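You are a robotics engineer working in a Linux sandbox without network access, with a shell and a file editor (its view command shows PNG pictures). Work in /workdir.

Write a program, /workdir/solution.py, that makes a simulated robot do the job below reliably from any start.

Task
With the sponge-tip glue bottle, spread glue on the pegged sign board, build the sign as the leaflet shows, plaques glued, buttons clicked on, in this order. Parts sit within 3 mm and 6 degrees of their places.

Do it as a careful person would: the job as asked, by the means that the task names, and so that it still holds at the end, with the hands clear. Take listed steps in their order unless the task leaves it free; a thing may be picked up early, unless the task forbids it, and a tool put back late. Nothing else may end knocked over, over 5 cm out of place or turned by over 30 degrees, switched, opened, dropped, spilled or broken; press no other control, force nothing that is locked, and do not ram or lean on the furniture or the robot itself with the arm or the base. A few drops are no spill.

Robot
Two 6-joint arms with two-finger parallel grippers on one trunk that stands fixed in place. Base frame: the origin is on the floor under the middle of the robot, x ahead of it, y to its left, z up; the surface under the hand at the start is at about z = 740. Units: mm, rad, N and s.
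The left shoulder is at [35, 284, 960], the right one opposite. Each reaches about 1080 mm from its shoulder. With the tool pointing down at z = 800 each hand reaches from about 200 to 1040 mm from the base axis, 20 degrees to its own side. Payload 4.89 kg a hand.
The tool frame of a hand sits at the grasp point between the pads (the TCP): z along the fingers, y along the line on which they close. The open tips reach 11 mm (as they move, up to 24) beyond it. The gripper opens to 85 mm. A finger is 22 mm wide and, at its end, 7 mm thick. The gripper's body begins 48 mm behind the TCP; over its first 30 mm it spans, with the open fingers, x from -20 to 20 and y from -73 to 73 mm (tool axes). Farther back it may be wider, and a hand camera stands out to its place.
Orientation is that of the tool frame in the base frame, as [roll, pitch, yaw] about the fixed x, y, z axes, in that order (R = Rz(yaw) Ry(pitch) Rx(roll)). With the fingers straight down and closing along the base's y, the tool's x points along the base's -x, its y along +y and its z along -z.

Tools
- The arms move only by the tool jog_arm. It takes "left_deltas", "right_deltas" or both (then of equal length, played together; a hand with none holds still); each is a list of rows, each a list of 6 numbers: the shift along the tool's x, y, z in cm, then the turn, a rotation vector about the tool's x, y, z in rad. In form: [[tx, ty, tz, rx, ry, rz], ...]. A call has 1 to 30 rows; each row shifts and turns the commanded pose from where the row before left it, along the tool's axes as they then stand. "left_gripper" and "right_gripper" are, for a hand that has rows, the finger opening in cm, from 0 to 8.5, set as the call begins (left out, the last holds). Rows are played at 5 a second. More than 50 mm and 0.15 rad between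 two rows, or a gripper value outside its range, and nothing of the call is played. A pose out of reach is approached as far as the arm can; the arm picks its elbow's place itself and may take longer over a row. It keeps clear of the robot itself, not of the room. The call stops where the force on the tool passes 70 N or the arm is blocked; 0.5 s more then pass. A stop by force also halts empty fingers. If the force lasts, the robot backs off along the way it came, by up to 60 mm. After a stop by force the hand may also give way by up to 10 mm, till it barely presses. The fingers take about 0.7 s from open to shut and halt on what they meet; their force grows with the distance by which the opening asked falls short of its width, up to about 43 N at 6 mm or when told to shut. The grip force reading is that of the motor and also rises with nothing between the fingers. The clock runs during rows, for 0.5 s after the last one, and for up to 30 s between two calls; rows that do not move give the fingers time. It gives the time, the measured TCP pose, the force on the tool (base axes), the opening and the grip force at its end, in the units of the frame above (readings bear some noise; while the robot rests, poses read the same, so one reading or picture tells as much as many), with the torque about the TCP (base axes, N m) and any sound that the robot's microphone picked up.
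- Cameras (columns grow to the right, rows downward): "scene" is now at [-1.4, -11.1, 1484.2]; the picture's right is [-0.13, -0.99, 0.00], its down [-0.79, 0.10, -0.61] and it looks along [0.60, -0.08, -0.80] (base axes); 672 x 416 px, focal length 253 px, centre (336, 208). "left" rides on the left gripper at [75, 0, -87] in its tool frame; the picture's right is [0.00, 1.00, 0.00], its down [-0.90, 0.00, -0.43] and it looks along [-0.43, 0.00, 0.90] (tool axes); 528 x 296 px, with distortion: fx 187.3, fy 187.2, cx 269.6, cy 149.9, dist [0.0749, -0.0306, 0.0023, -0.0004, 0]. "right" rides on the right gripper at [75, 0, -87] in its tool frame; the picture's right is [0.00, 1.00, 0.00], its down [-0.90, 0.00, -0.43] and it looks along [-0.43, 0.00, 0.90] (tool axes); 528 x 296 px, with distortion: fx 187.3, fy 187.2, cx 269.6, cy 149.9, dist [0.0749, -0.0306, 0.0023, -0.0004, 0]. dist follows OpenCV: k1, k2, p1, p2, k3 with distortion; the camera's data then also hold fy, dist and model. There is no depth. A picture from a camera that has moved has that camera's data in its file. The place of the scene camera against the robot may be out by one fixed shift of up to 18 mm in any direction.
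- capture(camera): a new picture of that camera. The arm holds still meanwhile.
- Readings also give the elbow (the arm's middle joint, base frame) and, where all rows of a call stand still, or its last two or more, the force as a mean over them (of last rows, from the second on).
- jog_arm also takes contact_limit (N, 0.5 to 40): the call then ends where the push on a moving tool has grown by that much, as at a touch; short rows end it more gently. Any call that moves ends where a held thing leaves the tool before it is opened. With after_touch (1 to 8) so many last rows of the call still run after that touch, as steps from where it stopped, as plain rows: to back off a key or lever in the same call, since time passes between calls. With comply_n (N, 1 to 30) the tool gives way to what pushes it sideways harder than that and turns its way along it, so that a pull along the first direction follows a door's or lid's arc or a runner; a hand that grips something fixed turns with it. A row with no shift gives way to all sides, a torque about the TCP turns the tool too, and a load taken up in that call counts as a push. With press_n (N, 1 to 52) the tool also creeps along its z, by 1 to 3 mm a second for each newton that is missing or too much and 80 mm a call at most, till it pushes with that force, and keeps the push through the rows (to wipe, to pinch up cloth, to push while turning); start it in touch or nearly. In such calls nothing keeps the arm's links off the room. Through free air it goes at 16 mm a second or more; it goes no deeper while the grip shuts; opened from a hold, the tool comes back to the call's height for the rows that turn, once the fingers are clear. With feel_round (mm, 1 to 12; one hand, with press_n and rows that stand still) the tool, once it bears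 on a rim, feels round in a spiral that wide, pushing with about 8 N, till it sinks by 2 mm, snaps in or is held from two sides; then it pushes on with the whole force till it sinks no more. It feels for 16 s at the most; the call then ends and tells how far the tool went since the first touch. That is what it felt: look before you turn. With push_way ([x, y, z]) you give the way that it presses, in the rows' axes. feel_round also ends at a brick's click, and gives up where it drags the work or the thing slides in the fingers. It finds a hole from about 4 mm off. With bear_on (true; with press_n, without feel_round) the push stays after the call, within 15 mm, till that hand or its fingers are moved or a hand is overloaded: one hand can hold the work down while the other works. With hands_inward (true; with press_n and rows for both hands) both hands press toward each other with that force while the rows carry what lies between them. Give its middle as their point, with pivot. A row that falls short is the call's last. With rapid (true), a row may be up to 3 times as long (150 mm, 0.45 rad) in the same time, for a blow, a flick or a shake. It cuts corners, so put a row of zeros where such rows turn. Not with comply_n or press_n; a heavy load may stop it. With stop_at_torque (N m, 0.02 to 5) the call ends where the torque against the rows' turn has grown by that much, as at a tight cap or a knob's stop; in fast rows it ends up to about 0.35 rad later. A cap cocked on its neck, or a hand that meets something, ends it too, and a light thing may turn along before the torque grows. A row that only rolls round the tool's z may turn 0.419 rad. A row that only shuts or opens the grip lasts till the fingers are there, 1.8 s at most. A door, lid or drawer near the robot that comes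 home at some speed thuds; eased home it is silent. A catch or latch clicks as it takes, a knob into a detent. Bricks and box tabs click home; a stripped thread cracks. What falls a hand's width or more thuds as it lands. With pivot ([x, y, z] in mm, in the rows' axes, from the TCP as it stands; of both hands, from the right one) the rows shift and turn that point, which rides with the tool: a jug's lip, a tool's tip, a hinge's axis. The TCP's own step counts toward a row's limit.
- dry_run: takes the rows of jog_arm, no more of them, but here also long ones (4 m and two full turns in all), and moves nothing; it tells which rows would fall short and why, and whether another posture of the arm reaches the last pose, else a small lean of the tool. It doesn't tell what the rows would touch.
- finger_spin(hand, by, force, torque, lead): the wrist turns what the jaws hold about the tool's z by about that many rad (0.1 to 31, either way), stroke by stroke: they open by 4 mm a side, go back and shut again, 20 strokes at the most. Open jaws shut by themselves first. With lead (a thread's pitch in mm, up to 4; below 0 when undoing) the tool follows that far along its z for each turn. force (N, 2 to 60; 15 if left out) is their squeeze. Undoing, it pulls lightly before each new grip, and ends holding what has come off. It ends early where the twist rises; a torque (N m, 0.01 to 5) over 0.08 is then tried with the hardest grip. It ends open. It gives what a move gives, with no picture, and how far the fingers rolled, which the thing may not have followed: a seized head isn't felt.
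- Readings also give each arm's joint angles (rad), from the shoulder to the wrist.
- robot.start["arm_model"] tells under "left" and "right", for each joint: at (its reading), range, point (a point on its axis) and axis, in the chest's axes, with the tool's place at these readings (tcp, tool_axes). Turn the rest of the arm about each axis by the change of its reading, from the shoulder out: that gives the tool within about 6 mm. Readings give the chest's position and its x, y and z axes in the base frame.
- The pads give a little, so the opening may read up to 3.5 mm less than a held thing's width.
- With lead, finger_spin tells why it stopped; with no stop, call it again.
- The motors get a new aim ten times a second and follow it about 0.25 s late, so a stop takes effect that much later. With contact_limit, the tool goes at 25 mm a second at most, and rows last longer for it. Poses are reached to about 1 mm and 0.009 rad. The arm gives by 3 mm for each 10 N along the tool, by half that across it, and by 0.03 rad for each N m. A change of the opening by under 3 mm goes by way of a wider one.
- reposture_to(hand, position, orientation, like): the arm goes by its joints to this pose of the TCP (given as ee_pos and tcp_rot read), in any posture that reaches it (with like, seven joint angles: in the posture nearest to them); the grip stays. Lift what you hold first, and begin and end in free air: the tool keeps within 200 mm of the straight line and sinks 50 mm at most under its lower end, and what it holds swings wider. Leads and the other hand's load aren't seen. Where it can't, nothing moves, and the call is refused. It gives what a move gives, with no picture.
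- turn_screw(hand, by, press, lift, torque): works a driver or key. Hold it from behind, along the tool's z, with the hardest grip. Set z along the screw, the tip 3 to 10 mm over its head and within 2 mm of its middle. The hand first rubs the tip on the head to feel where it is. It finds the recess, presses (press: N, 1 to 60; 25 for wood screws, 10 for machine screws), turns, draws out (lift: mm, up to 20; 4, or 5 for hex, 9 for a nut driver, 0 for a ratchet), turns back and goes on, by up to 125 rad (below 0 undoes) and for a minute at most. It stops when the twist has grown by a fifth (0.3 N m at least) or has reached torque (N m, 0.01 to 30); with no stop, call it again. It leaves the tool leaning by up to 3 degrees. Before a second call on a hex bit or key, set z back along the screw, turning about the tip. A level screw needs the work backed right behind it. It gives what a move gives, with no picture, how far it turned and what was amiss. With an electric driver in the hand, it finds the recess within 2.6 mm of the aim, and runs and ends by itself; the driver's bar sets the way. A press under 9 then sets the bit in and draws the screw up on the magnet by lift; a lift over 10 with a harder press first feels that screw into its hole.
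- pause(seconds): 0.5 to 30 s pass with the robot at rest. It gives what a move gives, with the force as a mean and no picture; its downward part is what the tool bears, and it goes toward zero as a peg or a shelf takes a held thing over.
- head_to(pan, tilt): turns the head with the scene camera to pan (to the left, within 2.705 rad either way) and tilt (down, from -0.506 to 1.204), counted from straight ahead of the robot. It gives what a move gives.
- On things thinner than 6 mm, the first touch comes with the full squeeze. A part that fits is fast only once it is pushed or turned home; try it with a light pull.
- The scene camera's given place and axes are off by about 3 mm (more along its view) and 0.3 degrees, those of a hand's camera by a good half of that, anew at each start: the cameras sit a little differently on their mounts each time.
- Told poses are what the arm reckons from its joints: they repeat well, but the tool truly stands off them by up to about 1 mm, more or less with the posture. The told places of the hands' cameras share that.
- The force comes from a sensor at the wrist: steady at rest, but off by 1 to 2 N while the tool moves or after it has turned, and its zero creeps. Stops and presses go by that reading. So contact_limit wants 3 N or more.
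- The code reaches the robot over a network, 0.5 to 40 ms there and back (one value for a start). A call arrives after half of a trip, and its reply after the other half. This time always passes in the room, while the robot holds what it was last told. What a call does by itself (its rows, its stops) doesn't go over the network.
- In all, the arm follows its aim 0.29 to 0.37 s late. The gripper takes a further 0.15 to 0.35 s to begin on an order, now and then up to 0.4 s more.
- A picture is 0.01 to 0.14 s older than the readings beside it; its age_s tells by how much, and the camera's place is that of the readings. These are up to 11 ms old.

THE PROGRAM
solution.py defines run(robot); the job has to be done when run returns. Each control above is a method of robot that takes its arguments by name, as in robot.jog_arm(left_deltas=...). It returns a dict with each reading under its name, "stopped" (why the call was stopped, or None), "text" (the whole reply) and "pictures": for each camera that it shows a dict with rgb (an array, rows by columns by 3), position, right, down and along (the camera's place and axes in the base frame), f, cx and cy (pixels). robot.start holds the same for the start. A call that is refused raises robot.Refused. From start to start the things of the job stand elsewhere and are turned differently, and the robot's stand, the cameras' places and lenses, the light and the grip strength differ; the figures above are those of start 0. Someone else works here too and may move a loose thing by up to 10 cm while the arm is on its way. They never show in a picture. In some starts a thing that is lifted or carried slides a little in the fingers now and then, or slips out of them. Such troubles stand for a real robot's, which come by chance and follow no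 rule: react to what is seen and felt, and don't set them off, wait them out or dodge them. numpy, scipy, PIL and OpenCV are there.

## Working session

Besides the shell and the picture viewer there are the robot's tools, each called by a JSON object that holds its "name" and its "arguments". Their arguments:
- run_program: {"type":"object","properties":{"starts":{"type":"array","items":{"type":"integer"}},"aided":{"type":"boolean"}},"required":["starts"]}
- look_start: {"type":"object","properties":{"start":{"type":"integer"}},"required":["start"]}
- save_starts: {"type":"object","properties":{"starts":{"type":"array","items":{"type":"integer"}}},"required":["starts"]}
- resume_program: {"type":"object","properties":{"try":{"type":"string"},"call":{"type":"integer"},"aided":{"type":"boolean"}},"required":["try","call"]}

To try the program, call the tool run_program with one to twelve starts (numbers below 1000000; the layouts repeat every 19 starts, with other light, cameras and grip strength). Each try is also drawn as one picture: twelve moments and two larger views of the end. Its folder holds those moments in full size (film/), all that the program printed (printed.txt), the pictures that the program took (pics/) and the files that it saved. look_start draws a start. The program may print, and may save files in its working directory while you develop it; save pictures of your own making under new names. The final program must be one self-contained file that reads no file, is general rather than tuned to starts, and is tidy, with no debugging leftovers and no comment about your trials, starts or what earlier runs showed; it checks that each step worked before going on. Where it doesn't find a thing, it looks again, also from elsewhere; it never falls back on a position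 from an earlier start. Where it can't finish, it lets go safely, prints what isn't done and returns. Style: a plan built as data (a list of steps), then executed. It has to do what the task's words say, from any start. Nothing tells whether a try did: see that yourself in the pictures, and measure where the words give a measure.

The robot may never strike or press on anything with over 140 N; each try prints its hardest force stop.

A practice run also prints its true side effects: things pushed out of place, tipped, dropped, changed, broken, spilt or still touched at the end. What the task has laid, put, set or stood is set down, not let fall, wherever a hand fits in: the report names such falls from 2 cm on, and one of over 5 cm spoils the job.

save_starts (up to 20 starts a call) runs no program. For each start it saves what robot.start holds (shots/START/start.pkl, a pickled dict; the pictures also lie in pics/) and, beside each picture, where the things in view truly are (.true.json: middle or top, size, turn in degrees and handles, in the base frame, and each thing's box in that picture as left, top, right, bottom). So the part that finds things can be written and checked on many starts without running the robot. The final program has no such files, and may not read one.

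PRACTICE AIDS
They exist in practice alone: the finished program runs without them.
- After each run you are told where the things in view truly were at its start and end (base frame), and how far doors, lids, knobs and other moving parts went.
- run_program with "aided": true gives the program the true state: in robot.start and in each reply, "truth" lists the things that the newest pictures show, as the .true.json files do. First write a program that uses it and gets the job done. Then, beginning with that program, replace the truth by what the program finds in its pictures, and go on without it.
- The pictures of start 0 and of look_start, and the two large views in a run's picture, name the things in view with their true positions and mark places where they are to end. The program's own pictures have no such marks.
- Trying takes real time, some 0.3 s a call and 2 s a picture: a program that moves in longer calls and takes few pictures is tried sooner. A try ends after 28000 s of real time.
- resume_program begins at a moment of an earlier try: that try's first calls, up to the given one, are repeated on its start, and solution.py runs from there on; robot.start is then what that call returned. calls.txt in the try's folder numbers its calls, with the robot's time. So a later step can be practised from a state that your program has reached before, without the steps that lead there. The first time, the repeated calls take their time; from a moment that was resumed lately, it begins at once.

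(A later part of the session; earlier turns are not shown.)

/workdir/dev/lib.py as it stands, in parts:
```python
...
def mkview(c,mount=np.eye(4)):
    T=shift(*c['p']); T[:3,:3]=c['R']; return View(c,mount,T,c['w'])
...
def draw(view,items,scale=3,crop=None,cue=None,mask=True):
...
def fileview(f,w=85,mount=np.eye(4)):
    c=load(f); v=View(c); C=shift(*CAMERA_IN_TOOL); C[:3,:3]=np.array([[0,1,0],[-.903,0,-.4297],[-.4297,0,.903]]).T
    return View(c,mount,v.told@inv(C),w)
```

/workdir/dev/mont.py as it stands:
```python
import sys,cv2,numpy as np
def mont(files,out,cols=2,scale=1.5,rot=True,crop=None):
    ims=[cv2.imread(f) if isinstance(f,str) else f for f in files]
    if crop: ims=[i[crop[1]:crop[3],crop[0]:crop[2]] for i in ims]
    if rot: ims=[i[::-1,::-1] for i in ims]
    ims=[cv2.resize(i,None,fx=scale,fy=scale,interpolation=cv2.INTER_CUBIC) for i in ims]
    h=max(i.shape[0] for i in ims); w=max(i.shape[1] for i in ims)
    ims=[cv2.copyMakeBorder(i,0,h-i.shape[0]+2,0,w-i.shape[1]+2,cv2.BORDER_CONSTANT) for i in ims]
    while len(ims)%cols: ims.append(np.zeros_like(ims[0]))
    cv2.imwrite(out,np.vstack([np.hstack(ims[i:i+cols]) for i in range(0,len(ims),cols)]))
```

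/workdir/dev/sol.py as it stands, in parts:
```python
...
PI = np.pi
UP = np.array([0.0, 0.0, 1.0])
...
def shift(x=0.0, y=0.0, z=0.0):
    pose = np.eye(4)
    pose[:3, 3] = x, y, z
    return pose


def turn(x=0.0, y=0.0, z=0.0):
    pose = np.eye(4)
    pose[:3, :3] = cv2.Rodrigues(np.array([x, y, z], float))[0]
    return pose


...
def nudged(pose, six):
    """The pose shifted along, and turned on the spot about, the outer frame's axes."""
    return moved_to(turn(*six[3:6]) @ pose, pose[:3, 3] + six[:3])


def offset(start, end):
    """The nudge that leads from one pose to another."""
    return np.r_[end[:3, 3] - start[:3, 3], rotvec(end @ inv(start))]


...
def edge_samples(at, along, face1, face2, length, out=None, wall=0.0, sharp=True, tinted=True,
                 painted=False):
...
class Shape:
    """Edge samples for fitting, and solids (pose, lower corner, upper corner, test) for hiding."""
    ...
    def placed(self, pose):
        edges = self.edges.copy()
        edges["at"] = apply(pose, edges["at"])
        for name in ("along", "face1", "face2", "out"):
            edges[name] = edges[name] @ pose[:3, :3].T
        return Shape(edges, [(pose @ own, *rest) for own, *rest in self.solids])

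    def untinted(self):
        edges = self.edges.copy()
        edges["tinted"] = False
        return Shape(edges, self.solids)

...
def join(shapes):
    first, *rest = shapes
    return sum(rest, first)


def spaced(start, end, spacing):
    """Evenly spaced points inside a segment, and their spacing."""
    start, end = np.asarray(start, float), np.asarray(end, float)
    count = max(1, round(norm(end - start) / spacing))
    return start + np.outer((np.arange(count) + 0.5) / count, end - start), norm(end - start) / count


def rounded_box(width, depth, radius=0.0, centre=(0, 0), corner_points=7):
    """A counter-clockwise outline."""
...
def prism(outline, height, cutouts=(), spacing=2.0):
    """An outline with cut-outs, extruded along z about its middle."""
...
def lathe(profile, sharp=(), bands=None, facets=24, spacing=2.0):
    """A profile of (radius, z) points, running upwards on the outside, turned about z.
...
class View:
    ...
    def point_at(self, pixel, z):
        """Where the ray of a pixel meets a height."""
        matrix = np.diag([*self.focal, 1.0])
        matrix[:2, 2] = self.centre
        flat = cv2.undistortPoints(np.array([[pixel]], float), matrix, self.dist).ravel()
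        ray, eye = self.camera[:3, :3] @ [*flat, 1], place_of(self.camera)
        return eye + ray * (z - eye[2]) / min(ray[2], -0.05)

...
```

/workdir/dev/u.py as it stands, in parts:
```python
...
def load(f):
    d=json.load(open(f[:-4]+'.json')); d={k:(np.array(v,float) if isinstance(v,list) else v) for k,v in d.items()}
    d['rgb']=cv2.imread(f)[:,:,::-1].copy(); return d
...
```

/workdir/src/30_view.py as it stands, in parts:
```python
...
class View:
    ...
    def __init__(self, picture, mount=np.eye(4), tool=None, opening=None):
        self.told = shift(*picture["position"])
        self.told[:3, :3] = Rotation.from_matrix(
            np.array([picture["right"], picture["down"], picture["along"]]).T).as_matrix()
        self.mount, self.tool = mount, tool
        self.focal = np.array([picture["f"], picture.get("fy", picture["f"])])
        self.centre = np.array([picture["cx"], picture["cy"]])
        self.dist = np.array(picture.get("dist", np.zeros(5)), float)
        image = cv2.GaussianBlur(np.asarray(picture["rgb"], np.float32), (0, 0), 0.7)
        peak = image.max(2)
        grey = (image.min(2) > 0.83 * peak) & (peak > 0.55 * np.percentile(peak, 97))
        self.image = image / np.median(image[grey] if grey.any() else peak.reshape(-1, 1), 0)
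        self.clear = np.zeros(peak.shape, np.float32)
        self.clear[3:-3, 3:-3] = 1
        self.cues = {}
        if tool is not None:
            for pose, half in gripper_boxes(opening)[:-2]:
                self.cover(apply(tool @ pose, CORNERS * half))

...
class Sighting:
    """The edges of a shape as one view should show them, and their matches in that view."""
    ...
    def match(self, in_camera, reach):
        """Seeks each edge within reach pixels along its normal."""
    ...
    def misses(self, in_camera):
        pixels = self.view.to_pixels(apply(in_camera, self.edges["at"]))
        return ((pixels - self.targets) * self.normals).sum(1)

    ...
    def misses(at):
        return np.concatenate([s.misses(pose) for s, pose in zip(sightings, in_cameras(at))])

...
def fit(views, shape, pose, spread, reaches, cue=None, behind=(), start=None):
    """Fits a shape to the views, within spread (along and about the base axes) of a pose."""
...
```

View /workdir/v/a.png

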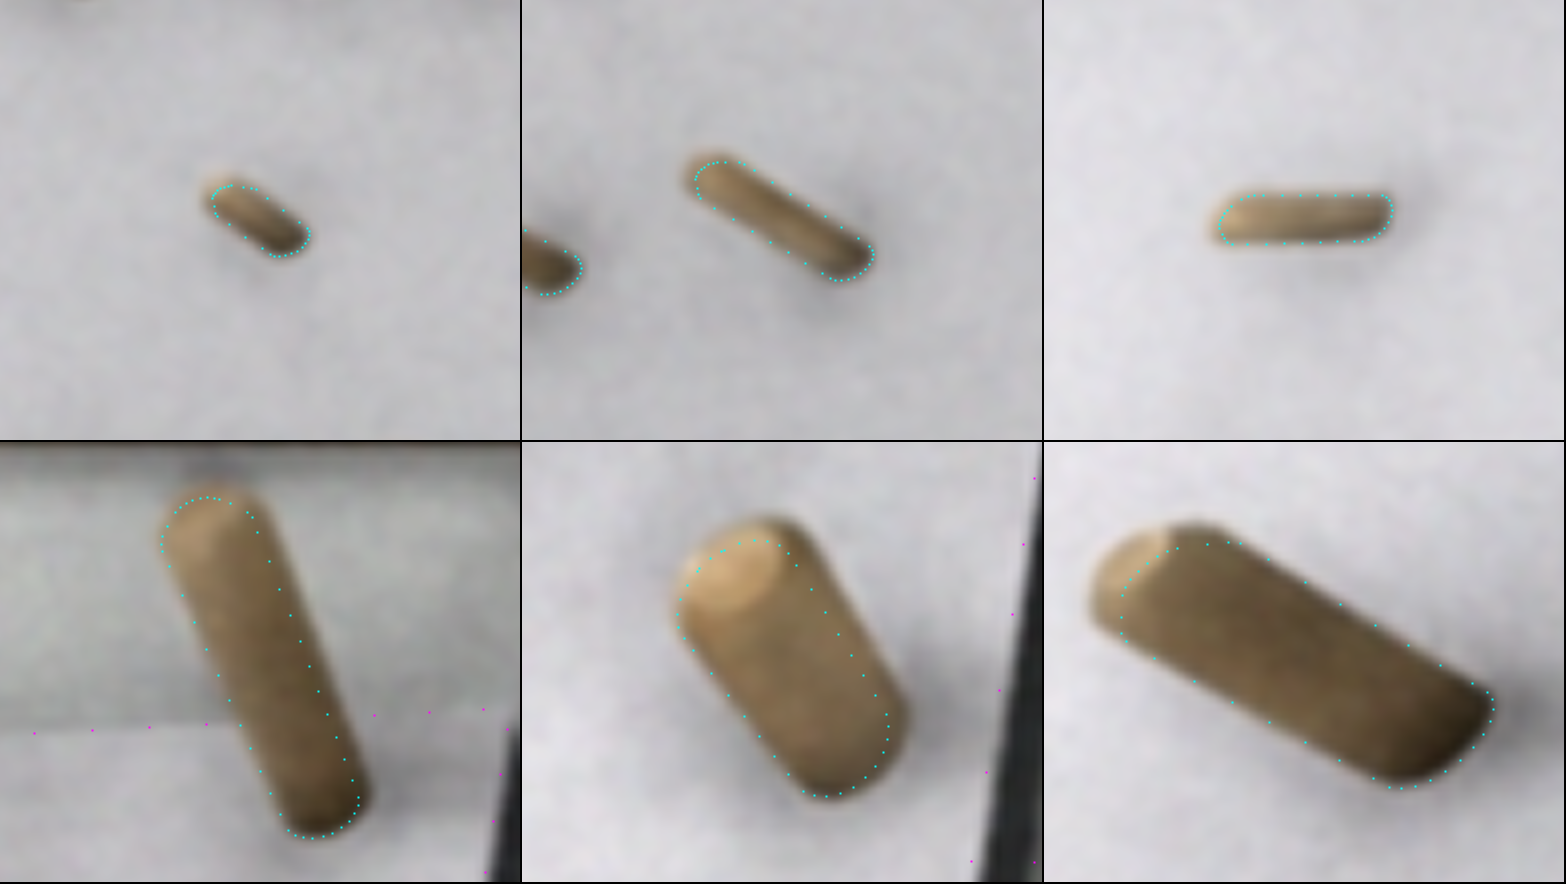

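```bash
cd /workdir && sed -i 's/self.centre = np.array(\[picture\["cx"\], picture\["cy"\]\])/self.centre = np.array([picture["cx"], picture["cy"]]) - 0.5/' src/30_view.py && cat >> dev/lib.py <<'EOF'
from scipy.optimize import least_squares
def fitdims(make,q0,obs,names,sp=(5,5,5,.05,.05,.05),iters=4,reach=(3,2,1.5,1.5),qs=3.):
    """obs: list of (views,pose); shape params fitted with frozen sample counts"""
    q=np.array(q0,float); counts=[]; orig=sol.spaced; state={'i':None}
    def sp_(a,b,s):
        a,b=np.asarray(a,float),np.asarray(b,float)
        if state['i'] is None: n=max(1,round(norm(b-a)/s)); counts.append(n)
        else: n=counts[state['i']]; state['i']+=1
        return a+np.outer((np.arange(n)+.5)/n,b-a),norm(b-a)/n
    sol.spaced=sp_; make(q)
    def mk(q): state['i']=0; return make(q)
    poses=[p for _,p in obs]; n=len(q)
    for it in range(iters):
        sh=mk(q); J=np.array([(mk(q+.01*e).edges['at']-sh.edges['at'])/.01 for e in np.eye(n)])
        from scipy.spatial import cKDTree
        tree=cKDTree(np.c_[sh.edges['at'],sh.edges['along']]); S=[]
        for k,(vs,_) in enumerate(obs):
            for v in vs:
                s=Sighting(v,sh,poses[k],None)
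                if len(s.edges)>3: s.match(inv(v.camera)@poses[k],reach[min(it,len(reach)-1)]); S.append((s,k,tree.query(np.c_[s.edges['at'],s.edges['along']])[1],s.edges['at'].copy(),inv(v.camera)))
        def res(z):
            o=[];P=[nudged(p,z[n+6*k:n+6*k+6]*[1,1,1,.01,.01,.01]) for k,p in enumerate(poses)]
            for s,k,i,b,C in S:
                s.edges['at']=b+np.tensordot(z[:n],J[:,i],1); o.append(s.misses(C@P[k])*np.sqrt(s.weights))
            return np.r_[np.concatenate(o),(q+z[:n]-q0)/qs*.2,np.concatenate([offset(o_[1],p)/sp*.2 for o_,p in zip(obs,P)])]
        z=least_squares(res,np.zeros(n+6*len(obs)),loss='soft_l1',f_scale=.25,max_nfev=15).x
        r=res(z); q=q+z[:n]; poses=[nudged(p,z[n+6*k:n+6*k+6]*[1,1,1,.01,.01,.01]) for k,p in enumerate(poses)]
    sh=mk(q); sol.spaced=orig
    print(' '.join(f'{a}={b:.2f}' for a,b in zip(names.split(),q)),'med %.2f'%np.median(np.abs(r[r!=0])))
    return q,sh,poses
EOF
cat > dev/pegs2.py <<'EOF'
from lib import *
def make(q):
    r,c,ch,h1,hs,hr,hc,w,d,th,u1,u2,ur,uc,vc,vr,rc=q
    peg=lambda h,r:lathe([(0,0),(r,0),(r,h-ch),(r-c,h),(0,h)],sharp=(3,),spacing=2.5)
    G=[(s*u,k*94,h1,r) for k in(-1,0,1) for u in(u1,u2) for s in(-1,1)]+[(0,s*47,hs,r) for s in(-1,1)]+[(a*ur,b*vr,hr,r) for a in(-1,1) for b in(-1,1)]+[(a*uc,b*vc,hc,rc) for a in(-1,1) for b in(-1,1)]
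    return join([peg(h,r_).placed(shift(x,y,0)) for x,y,h,r_ in G])+prism(rounded_box(w,d),th,spacing=4).placed(shift(z=-th/2)).untinted()
q0=[2.5,1,1.5,19,9,19,28,160,310,14,11.75,42.25,40,72,143,147,2.5]; sh=make(q0)
B0=shift(441,24,754)@turn(z=np.radians(-86)); obs=[]
for n in ('030','032','035','037','043','046','049','051'):
    v=fileview(f'runs/003_start14/pics/{n}_right.png'); obs.append(([v],fit([v],sh,B0,[3,3,3,.01,.01,.02],(8,6,4,2),'dowel').pose))
q,sh,P=fitdims(make,q0,obs,'r c ch h1 hs hr hc w d th u1 u2 ur uc vc vr rc')
for p in P: print(offset(B0,p)*[1,1,1,1e3,1e3,1e3])
dot=lambda g:(lathe([(0,0),(.1,0),(.1,.1),(0,.1)]),P[-1]@shift(*g))
mont([draw(obs[-1][0][0],[dot(g),(sh,P[-1])],6,(520,440)) for g in [(72,-147,10),(40,-150,8),(42.25,-94,9)]],'v/a.png',3,1)
EOF
time python3 dev/pegs2.py
```

```text
r=2.51 c=0.79 ch=1.86 h1=19.65 hs=9.64 hr=20.20 hc=28.07 w=158.99 d=309.52 th=11.40 u1=11.76 u2=42.27 ur=39.66 uc=71.90 vc=142.98 vr=146.87 rc=2.97 med 0.12
[ 3.4   2.4  -1.92 -0.91 -2.   -3.26]
[ 2.98  2.08 -2.42  2.04 -2.65 -4.6 ]
[ 3.07  2.17 -2.1  -0.98 -0.22 -3.21]
[ 2.8   2.31 -1.7   3.82 -0.45 -3.27]
[ 3.14  1.86 -0.3  11.24  4.99 -0.77]
[ 3.12  2.31 -0.48  4.05 -1.86 -3.54]
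[ 1.62 -1.28 -0.99 -9.05  4.03 -2.81]
[ 1.34 -1.58  0.23 -0.41 -0.8  -3.19]
real	0m6.651s
user	0m8.613s
sys	0m0.141s
```

View /workdir/v/a.png

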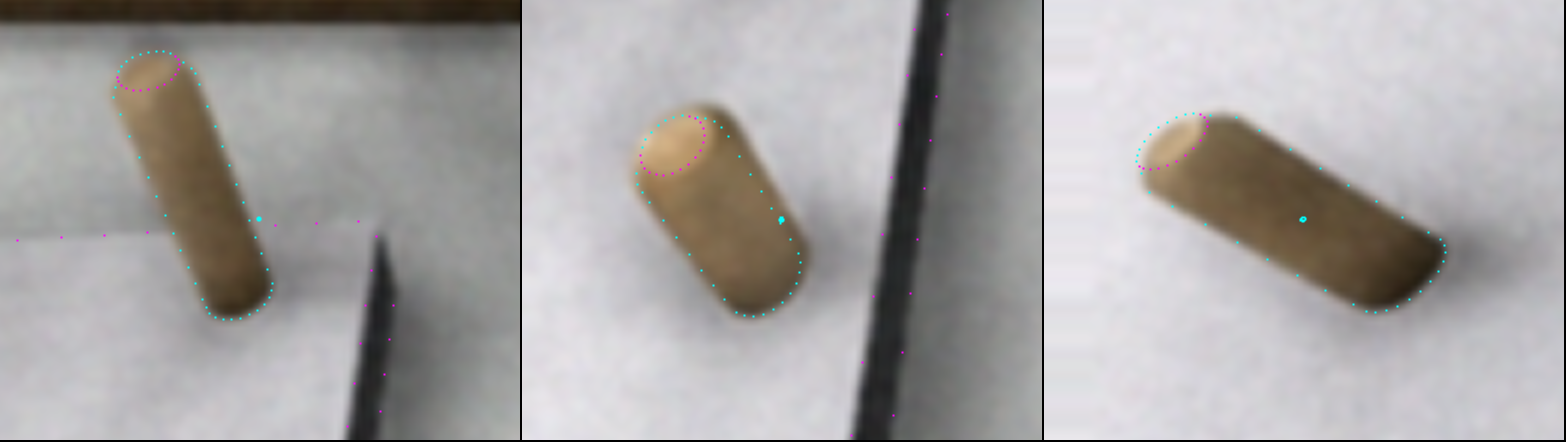

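```bash
cd /workdir && sed -i 's/(a\*ur,b\*vr,hr,r)/(a*ur,b*vr,hr,rc)/; s/^q0=.*; sh/q0=[2.5,1,2,19.5,9.5,19.5,28.5,160,310,13,11.75,42.25,40,72,143,147,3]; sh/' dev/pegs2.py && python3 dev/pegs2.py
cat > dev/parts.py <<'EOF'
from lib import *
V=pickle.load(open(f'runs/006_start13/views.pkl','rb')); F=lambda n:fileview(f'runs/003_start14/pics/{n}.png')
P=lambda x,y,z,a:shift(x,y,z)@turn(z=np.radians(a))
hole=lambda x,y,r:rounded_box(2*r,2*r,r,(x,y),5)
ims=[]
def go(make,q0,names,obs,cue,show=1,sc=5):
    sh=make(q0); o=[]
    for v,p in obs:
        o.append(([v],fit([v],sh,p,[4,4,3,.01,.01,.03],(7,5,3,2),cue).pose))
    q,sh,Ps=fitdims(make,q0,o,names,sp=(5,5,3,.004,.004,.05))
    for (vs,_),p in list(zip(o,Ps))[:show]: ims.append(draw(vs[0],[(sh,p)],sc,(500,400)))
def H(q):
    w,d,g,b,r,x,t=q; half=[(w,-d),(w,d),(g,d),(g,b),(-g,b),(-g,d)]
    return prism(half+[(-a,-b) for a,b in half],t,[hole(s*x,0,r) for s in(1,-1)])
def O(q):
    w,d,R,iw,id_,ir,r,t=q
    return prism(rounded_box(2*w,2*d,R),t,[rounded_box(2*iw,2*id_,ir)]+[hole(s*15.25,0,r) for s in(1,-1)])
go(lambda q:H([*q[:5],15.25,q[5]]),[22,24,8.5,6,2.75,12],'w d g b r t',[(F('056_left'),P(529,327,752,169)),(F('061_left'),P(529,327,752,169)),(mkview(V['plaque'][0]),P(264,386,746,-165)),(F('030_right'),P(317,236,752,-15))][:2]+[(F('037_right'),P(317,236,752,-15))],'red')
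go(O,[22,24,18,8.5,11,7,2.75,12],'w d R iw id ir r t',[(F('035_right'),P(447,172,752,-84)),(F('056_left'),P(447,172,752,-84)),(F('056_left'),P(510,170,752,5)),(F('032_right'),P(510,170,752,5))],'red')
def FL(q):
    R,tw,bx,by,nx,ny,r0,r,t=q; arm=[(nx,-ny),(bx,-by),(R,-tw),(R,tw),(bx,by),(nx,ny),(r0*np.cos(PI/6),r0*np.sin(PI/6))]
    return prism(np.vstack([np.array(arm)@turn(z=k*PI/3)[:2,:2].T for k in range(6)]),t,[hole(0,0,r)],1.2)
go(lambda q:FL([15,*q]),[1.8,12,4.8,8,2.6,7,2.75,10],'tw bx by nx ny r0 r t',[(mkview(c),P(525,-370,751,-126)) for c in V['flake']]+[(F('041_right'),P(520,-206,751,147))],'gold',2,9)
go(lambda q:prism(rounded_box(q[0],q[1]),q[2],[hole(s*40,0,q[3]) for s in(1,-1)]),[126,16,20,3.3],'l w t r',[(mkview(c),P(318,-235,756,-176)) for c in V['short'][::-1]]+[(F('030_right'),P(364,-255,756,0)),(F('046_right'),P(364,-255,756,0))],'walnut',1,3)
def PL(q):
    w,d,t,r,x0,px,y0,py=q; sh=prism(rounded_box(w,d),t,[hole(s*x,0,r) for s in(1,-1) for x in(11.75,42.25)]).untinted()
    E=[]
    for i in range(9):
      for j in range(5):
        xa,xb=max(x0+(i-1)*px,-57),x0+i*px; ya,yb=max(y0+(j-1)*py,-28),min(y0+j*py,28)
        if i<8: at,l=spaced([xb,ya+1.5,t/2],[xb,yb-1.5,t/2],3); E.append(edge_samples(at,[0,1,0],UP,UP,l,[-1 if i%2==0 else 1,0,0],painted=True))
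        if j<4: at,l=spaced([xa+1.5,yb,t/2],[xb-1.5,yb,t/2],3); E.append(edge_samples(at,[1,0,0],UP,UP,l,[0,-1 if j%2==0 else 1,0],painted=True))
    return sh+Shape(np.concatenate(E))
go(PL,[116,58,8,2.9,-45.5,12.5,-21,12.5],'w d t r x0 px y0 py',[(mkview(c),P(353,345,750,-90)) for c in V['plaque']+V['O'][1:2]]+[(F('058_left'),P(474,422,750,159)),(F('061_left'),P(474,422,750,159))],'light',2,3)
def BU(q):
    R,h,hc,r,r1,z1,r2,z2=q
    return lathe([(0,3),(r,3),(r,-6),(R,-6),(R,hc),(r1,z1),(r2,z2),(0,h)],sharp=(2,3))
c=V['short'][0]; v=mkview(c); pb=v.point_at([527-233/1.25,295-(1000-744)/1.25],752); v2=F('051_right'); pb2=v2.point_at([527-961/3.5,295-428/3.5],746)
v3=mkview(V['ubutton'][1]); pl=v3.point_at([527-(1647-1324)/1.25,295-(484-372)/1.25],746)
v4=mkview(V['flake'][1]); p4=v4.point_at([527-(1072-662)/1.25,295-(632-372)/1.25],747); print(p4,pl)
v5=F('041_right'); p5=v5.point_at([527-262/1.8,295-(1306-1070)/1.8],752)
go(BU,[7,7,3,3,6,5,3.5,6.5],'R h hc r r1 z1 r2 z2',[(v2,shift(*pb2)),(v3,shift(*pl)@turn(PI)),(v4,shift(*p4)@turn(z=np.radians(-60))@turn(y=PI/2)),(v,shift(*pb)),(v5,shift(*p5))],'gold',4,12)
pc=v5.point_at([527-236/1.8,295-(1565-1070)/1.8],776);print(pc)
go(lambda q:lathe([(q[1],0),(q[0],0),(q[0],q[2]),(q[1],q[2]),(q[1],0.1)],sharp=(2,3),facets=48),[21,18,30],'R r h',[(v,shift(428,-144,746)),(F('043_right'),shift(436,-140,746)),(F('051_right'),shift(436,-140,746))],'teal',2,4)
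mont(ims,'v/a.png',4,1)
EOF
time python3 dev/parts.py
```

```text
r=2.48 c=0.87 ch=1.89 h1=19.70 hs=9.71 hr=19.96 hc=28.07 w=159.03 d=309.58 th=11.40 u1=11.75 u2=42.27 ur=40.07 uc=71.93 vc=143.01 vr=146.95 rc=2.98 med 0.11
[ 3.39  2.4  -1.96 -0.92 -1.85 -3.28]
[ 2.99  2.08 -2.46  1.14 -2.39 -3.97]
[ 3.06  2.16 -2.15 -0.91 -0.24 -3.24]
[ 2.8   2.34 -1.72  2.49 -0.16 -3.5 ]
[ 3.15  1.88 -0.33 10.94  4.79 -0.82]
[ 3.08  2.19 -0.38  3.06 -1.48 -4.07]
[ 1.75 -1.28 -1.16 -9.38  3.31 -2.92]
[ 1.38 -1.58  0.03 -1.04  0.09 -2.69]
w=21.92 d=23.92 g=8.57 b=5.53 r=2.66 t=11.45 med 0.05
w=21.96 d=23.90 R=16.81 iw=8.51 id=12.45 ir=7.21 r=2.70 t=11.44 med 0.06
tw=1.10 bx=11.96 by=4.61 nx=8.44 ny=2.16 r0=6.13 r=2.53 t=10.77 med 0.09
l=126.04 w=15.87 t=19.76 r=3.22 med 0.08
w=115.85 d=57.72 t=6.35 r=2.89 x0=-45.54 px=12.52 y0=-21.04 py=12.48 med 0.13
[ 434.06 -420.72  747.  ] [ 330.89 -404.33  746.  ]
R=8.00 h=7.00 hc=3.17 r=3.58 r1=8.31 z1=2.64 r2=6.94 z2=6.43 med 0.13
[ 428.97 -144.62  776.  ]
R=21.85 r=18.78 h=31.13 med 0.11
real	0m7.694s
user	0m13.227s
sys	0m0.180s
```

View /workdir/v/a.png

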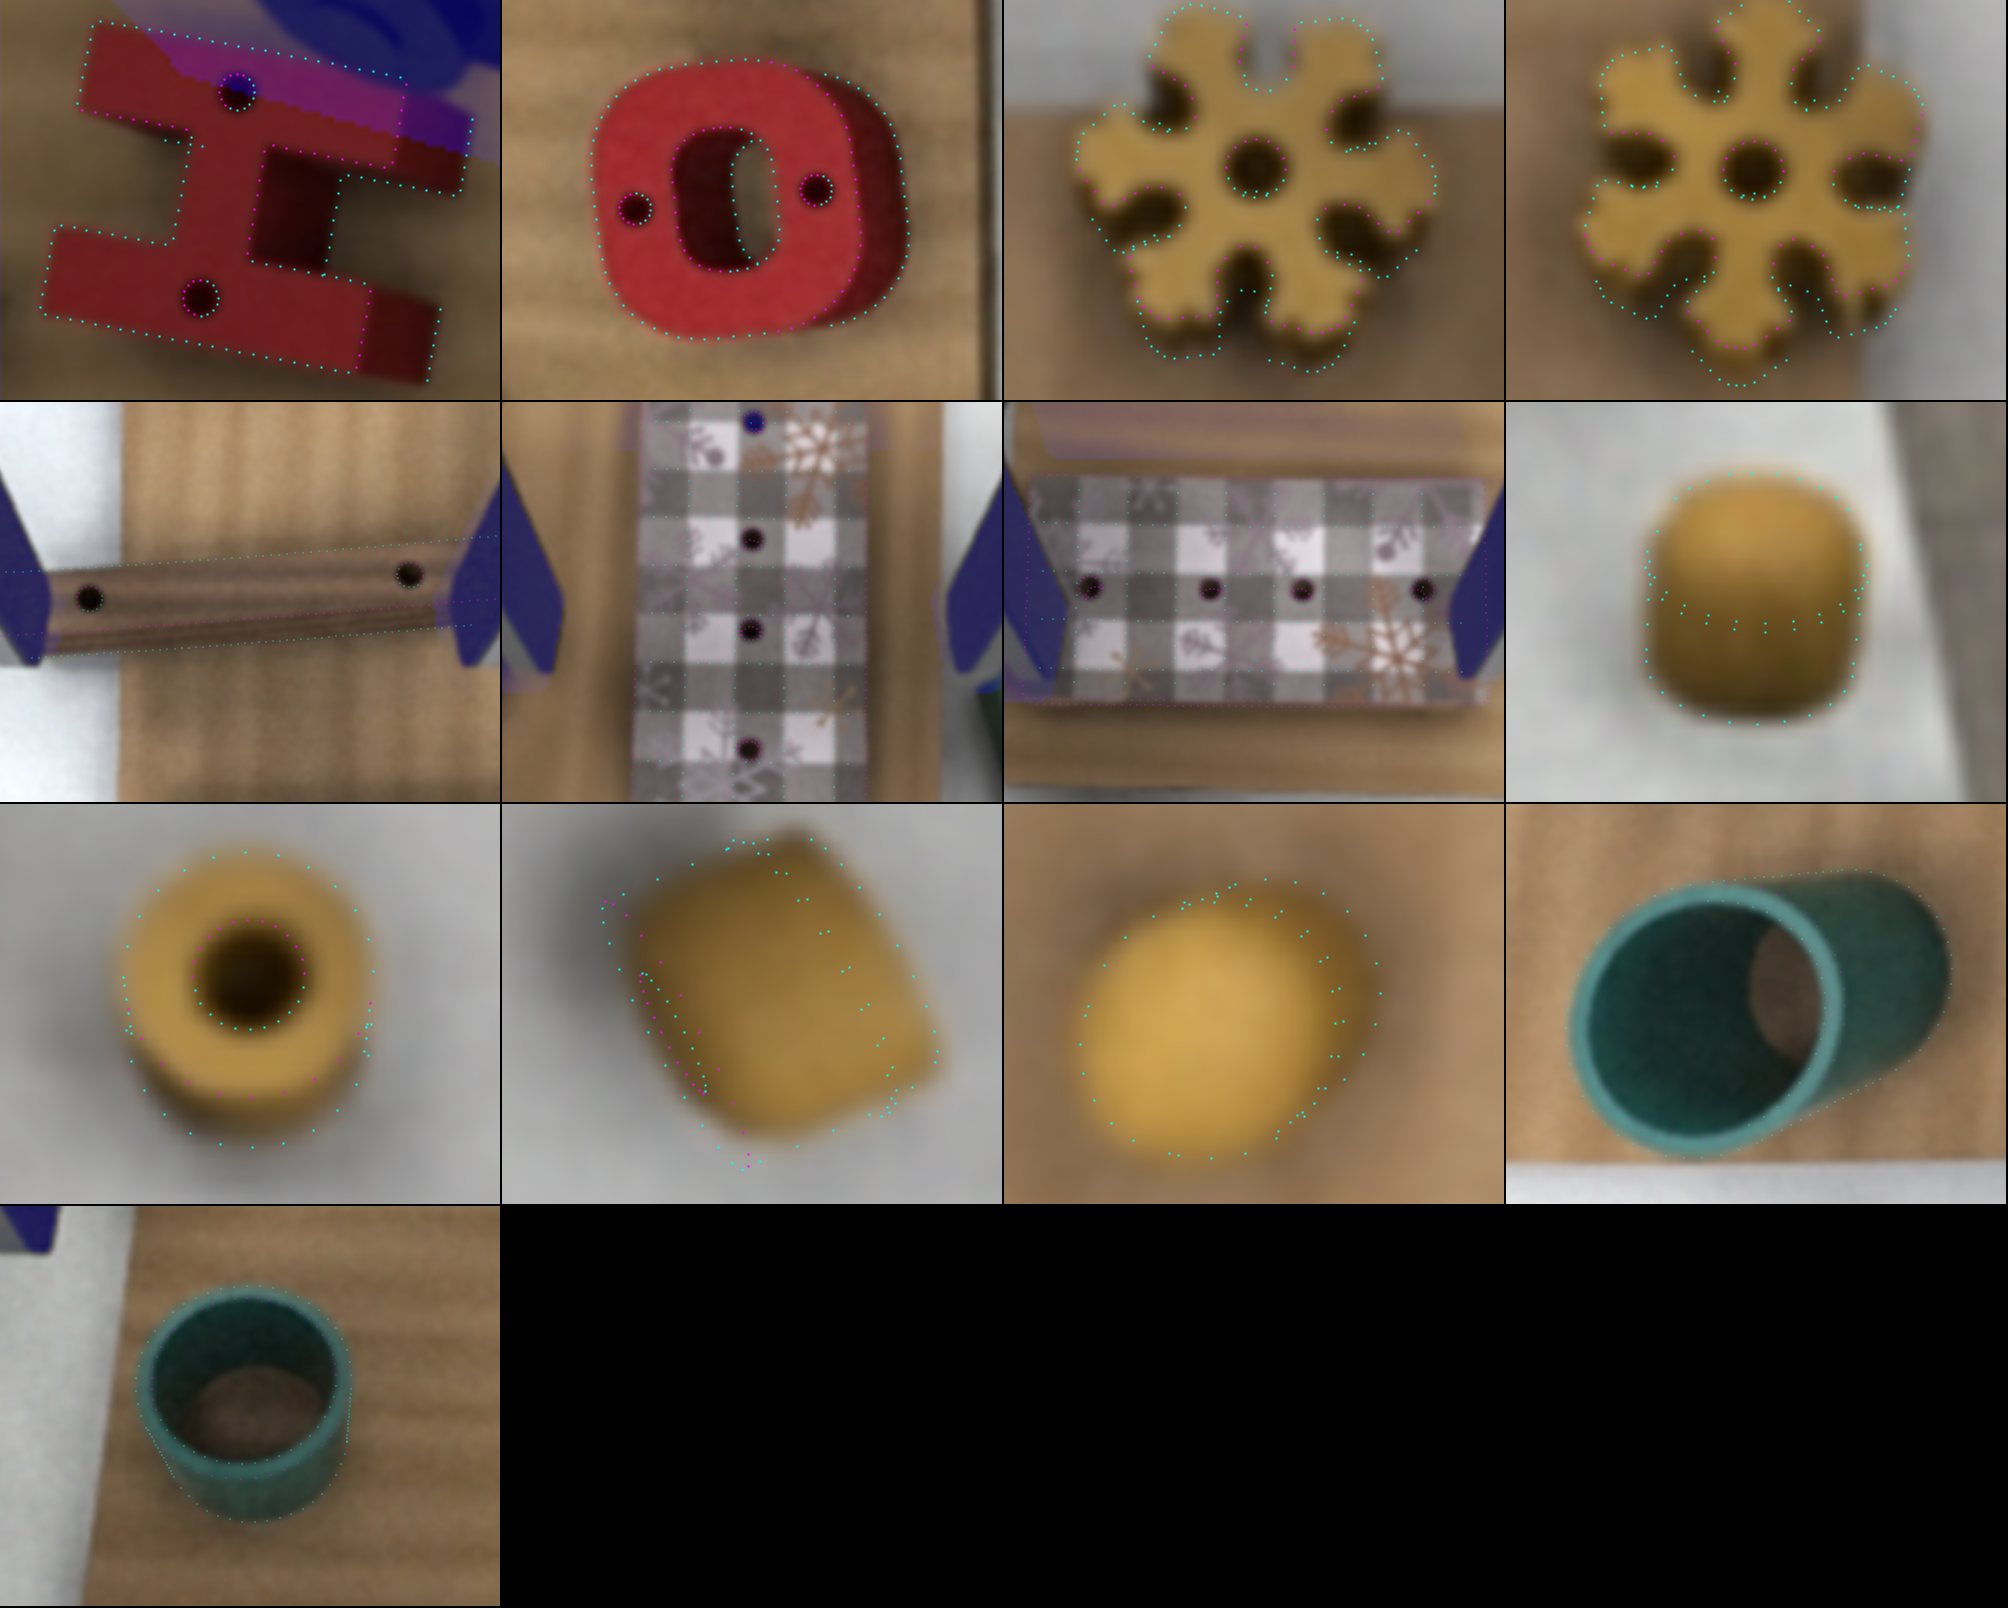

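```bash
cd /workdir; ls; wc -l src/*.py dev/*.py
```

```text
dev
pics
runs
shots
solution.py
src
start0
v
   93 src/00_head.py
  153 src/10_shapes.py
   44 src/20_gripper.py
  207 src/30_view.py
   40 dev/base.py
   58 dev/lib.py
   10 dev/mont.py
   45 dev/parts.py
   40 dev/pegs.py
   14 dev/pegs2.py
  497 dev/sol.py
   19 dev/u.py
 1220 total
```

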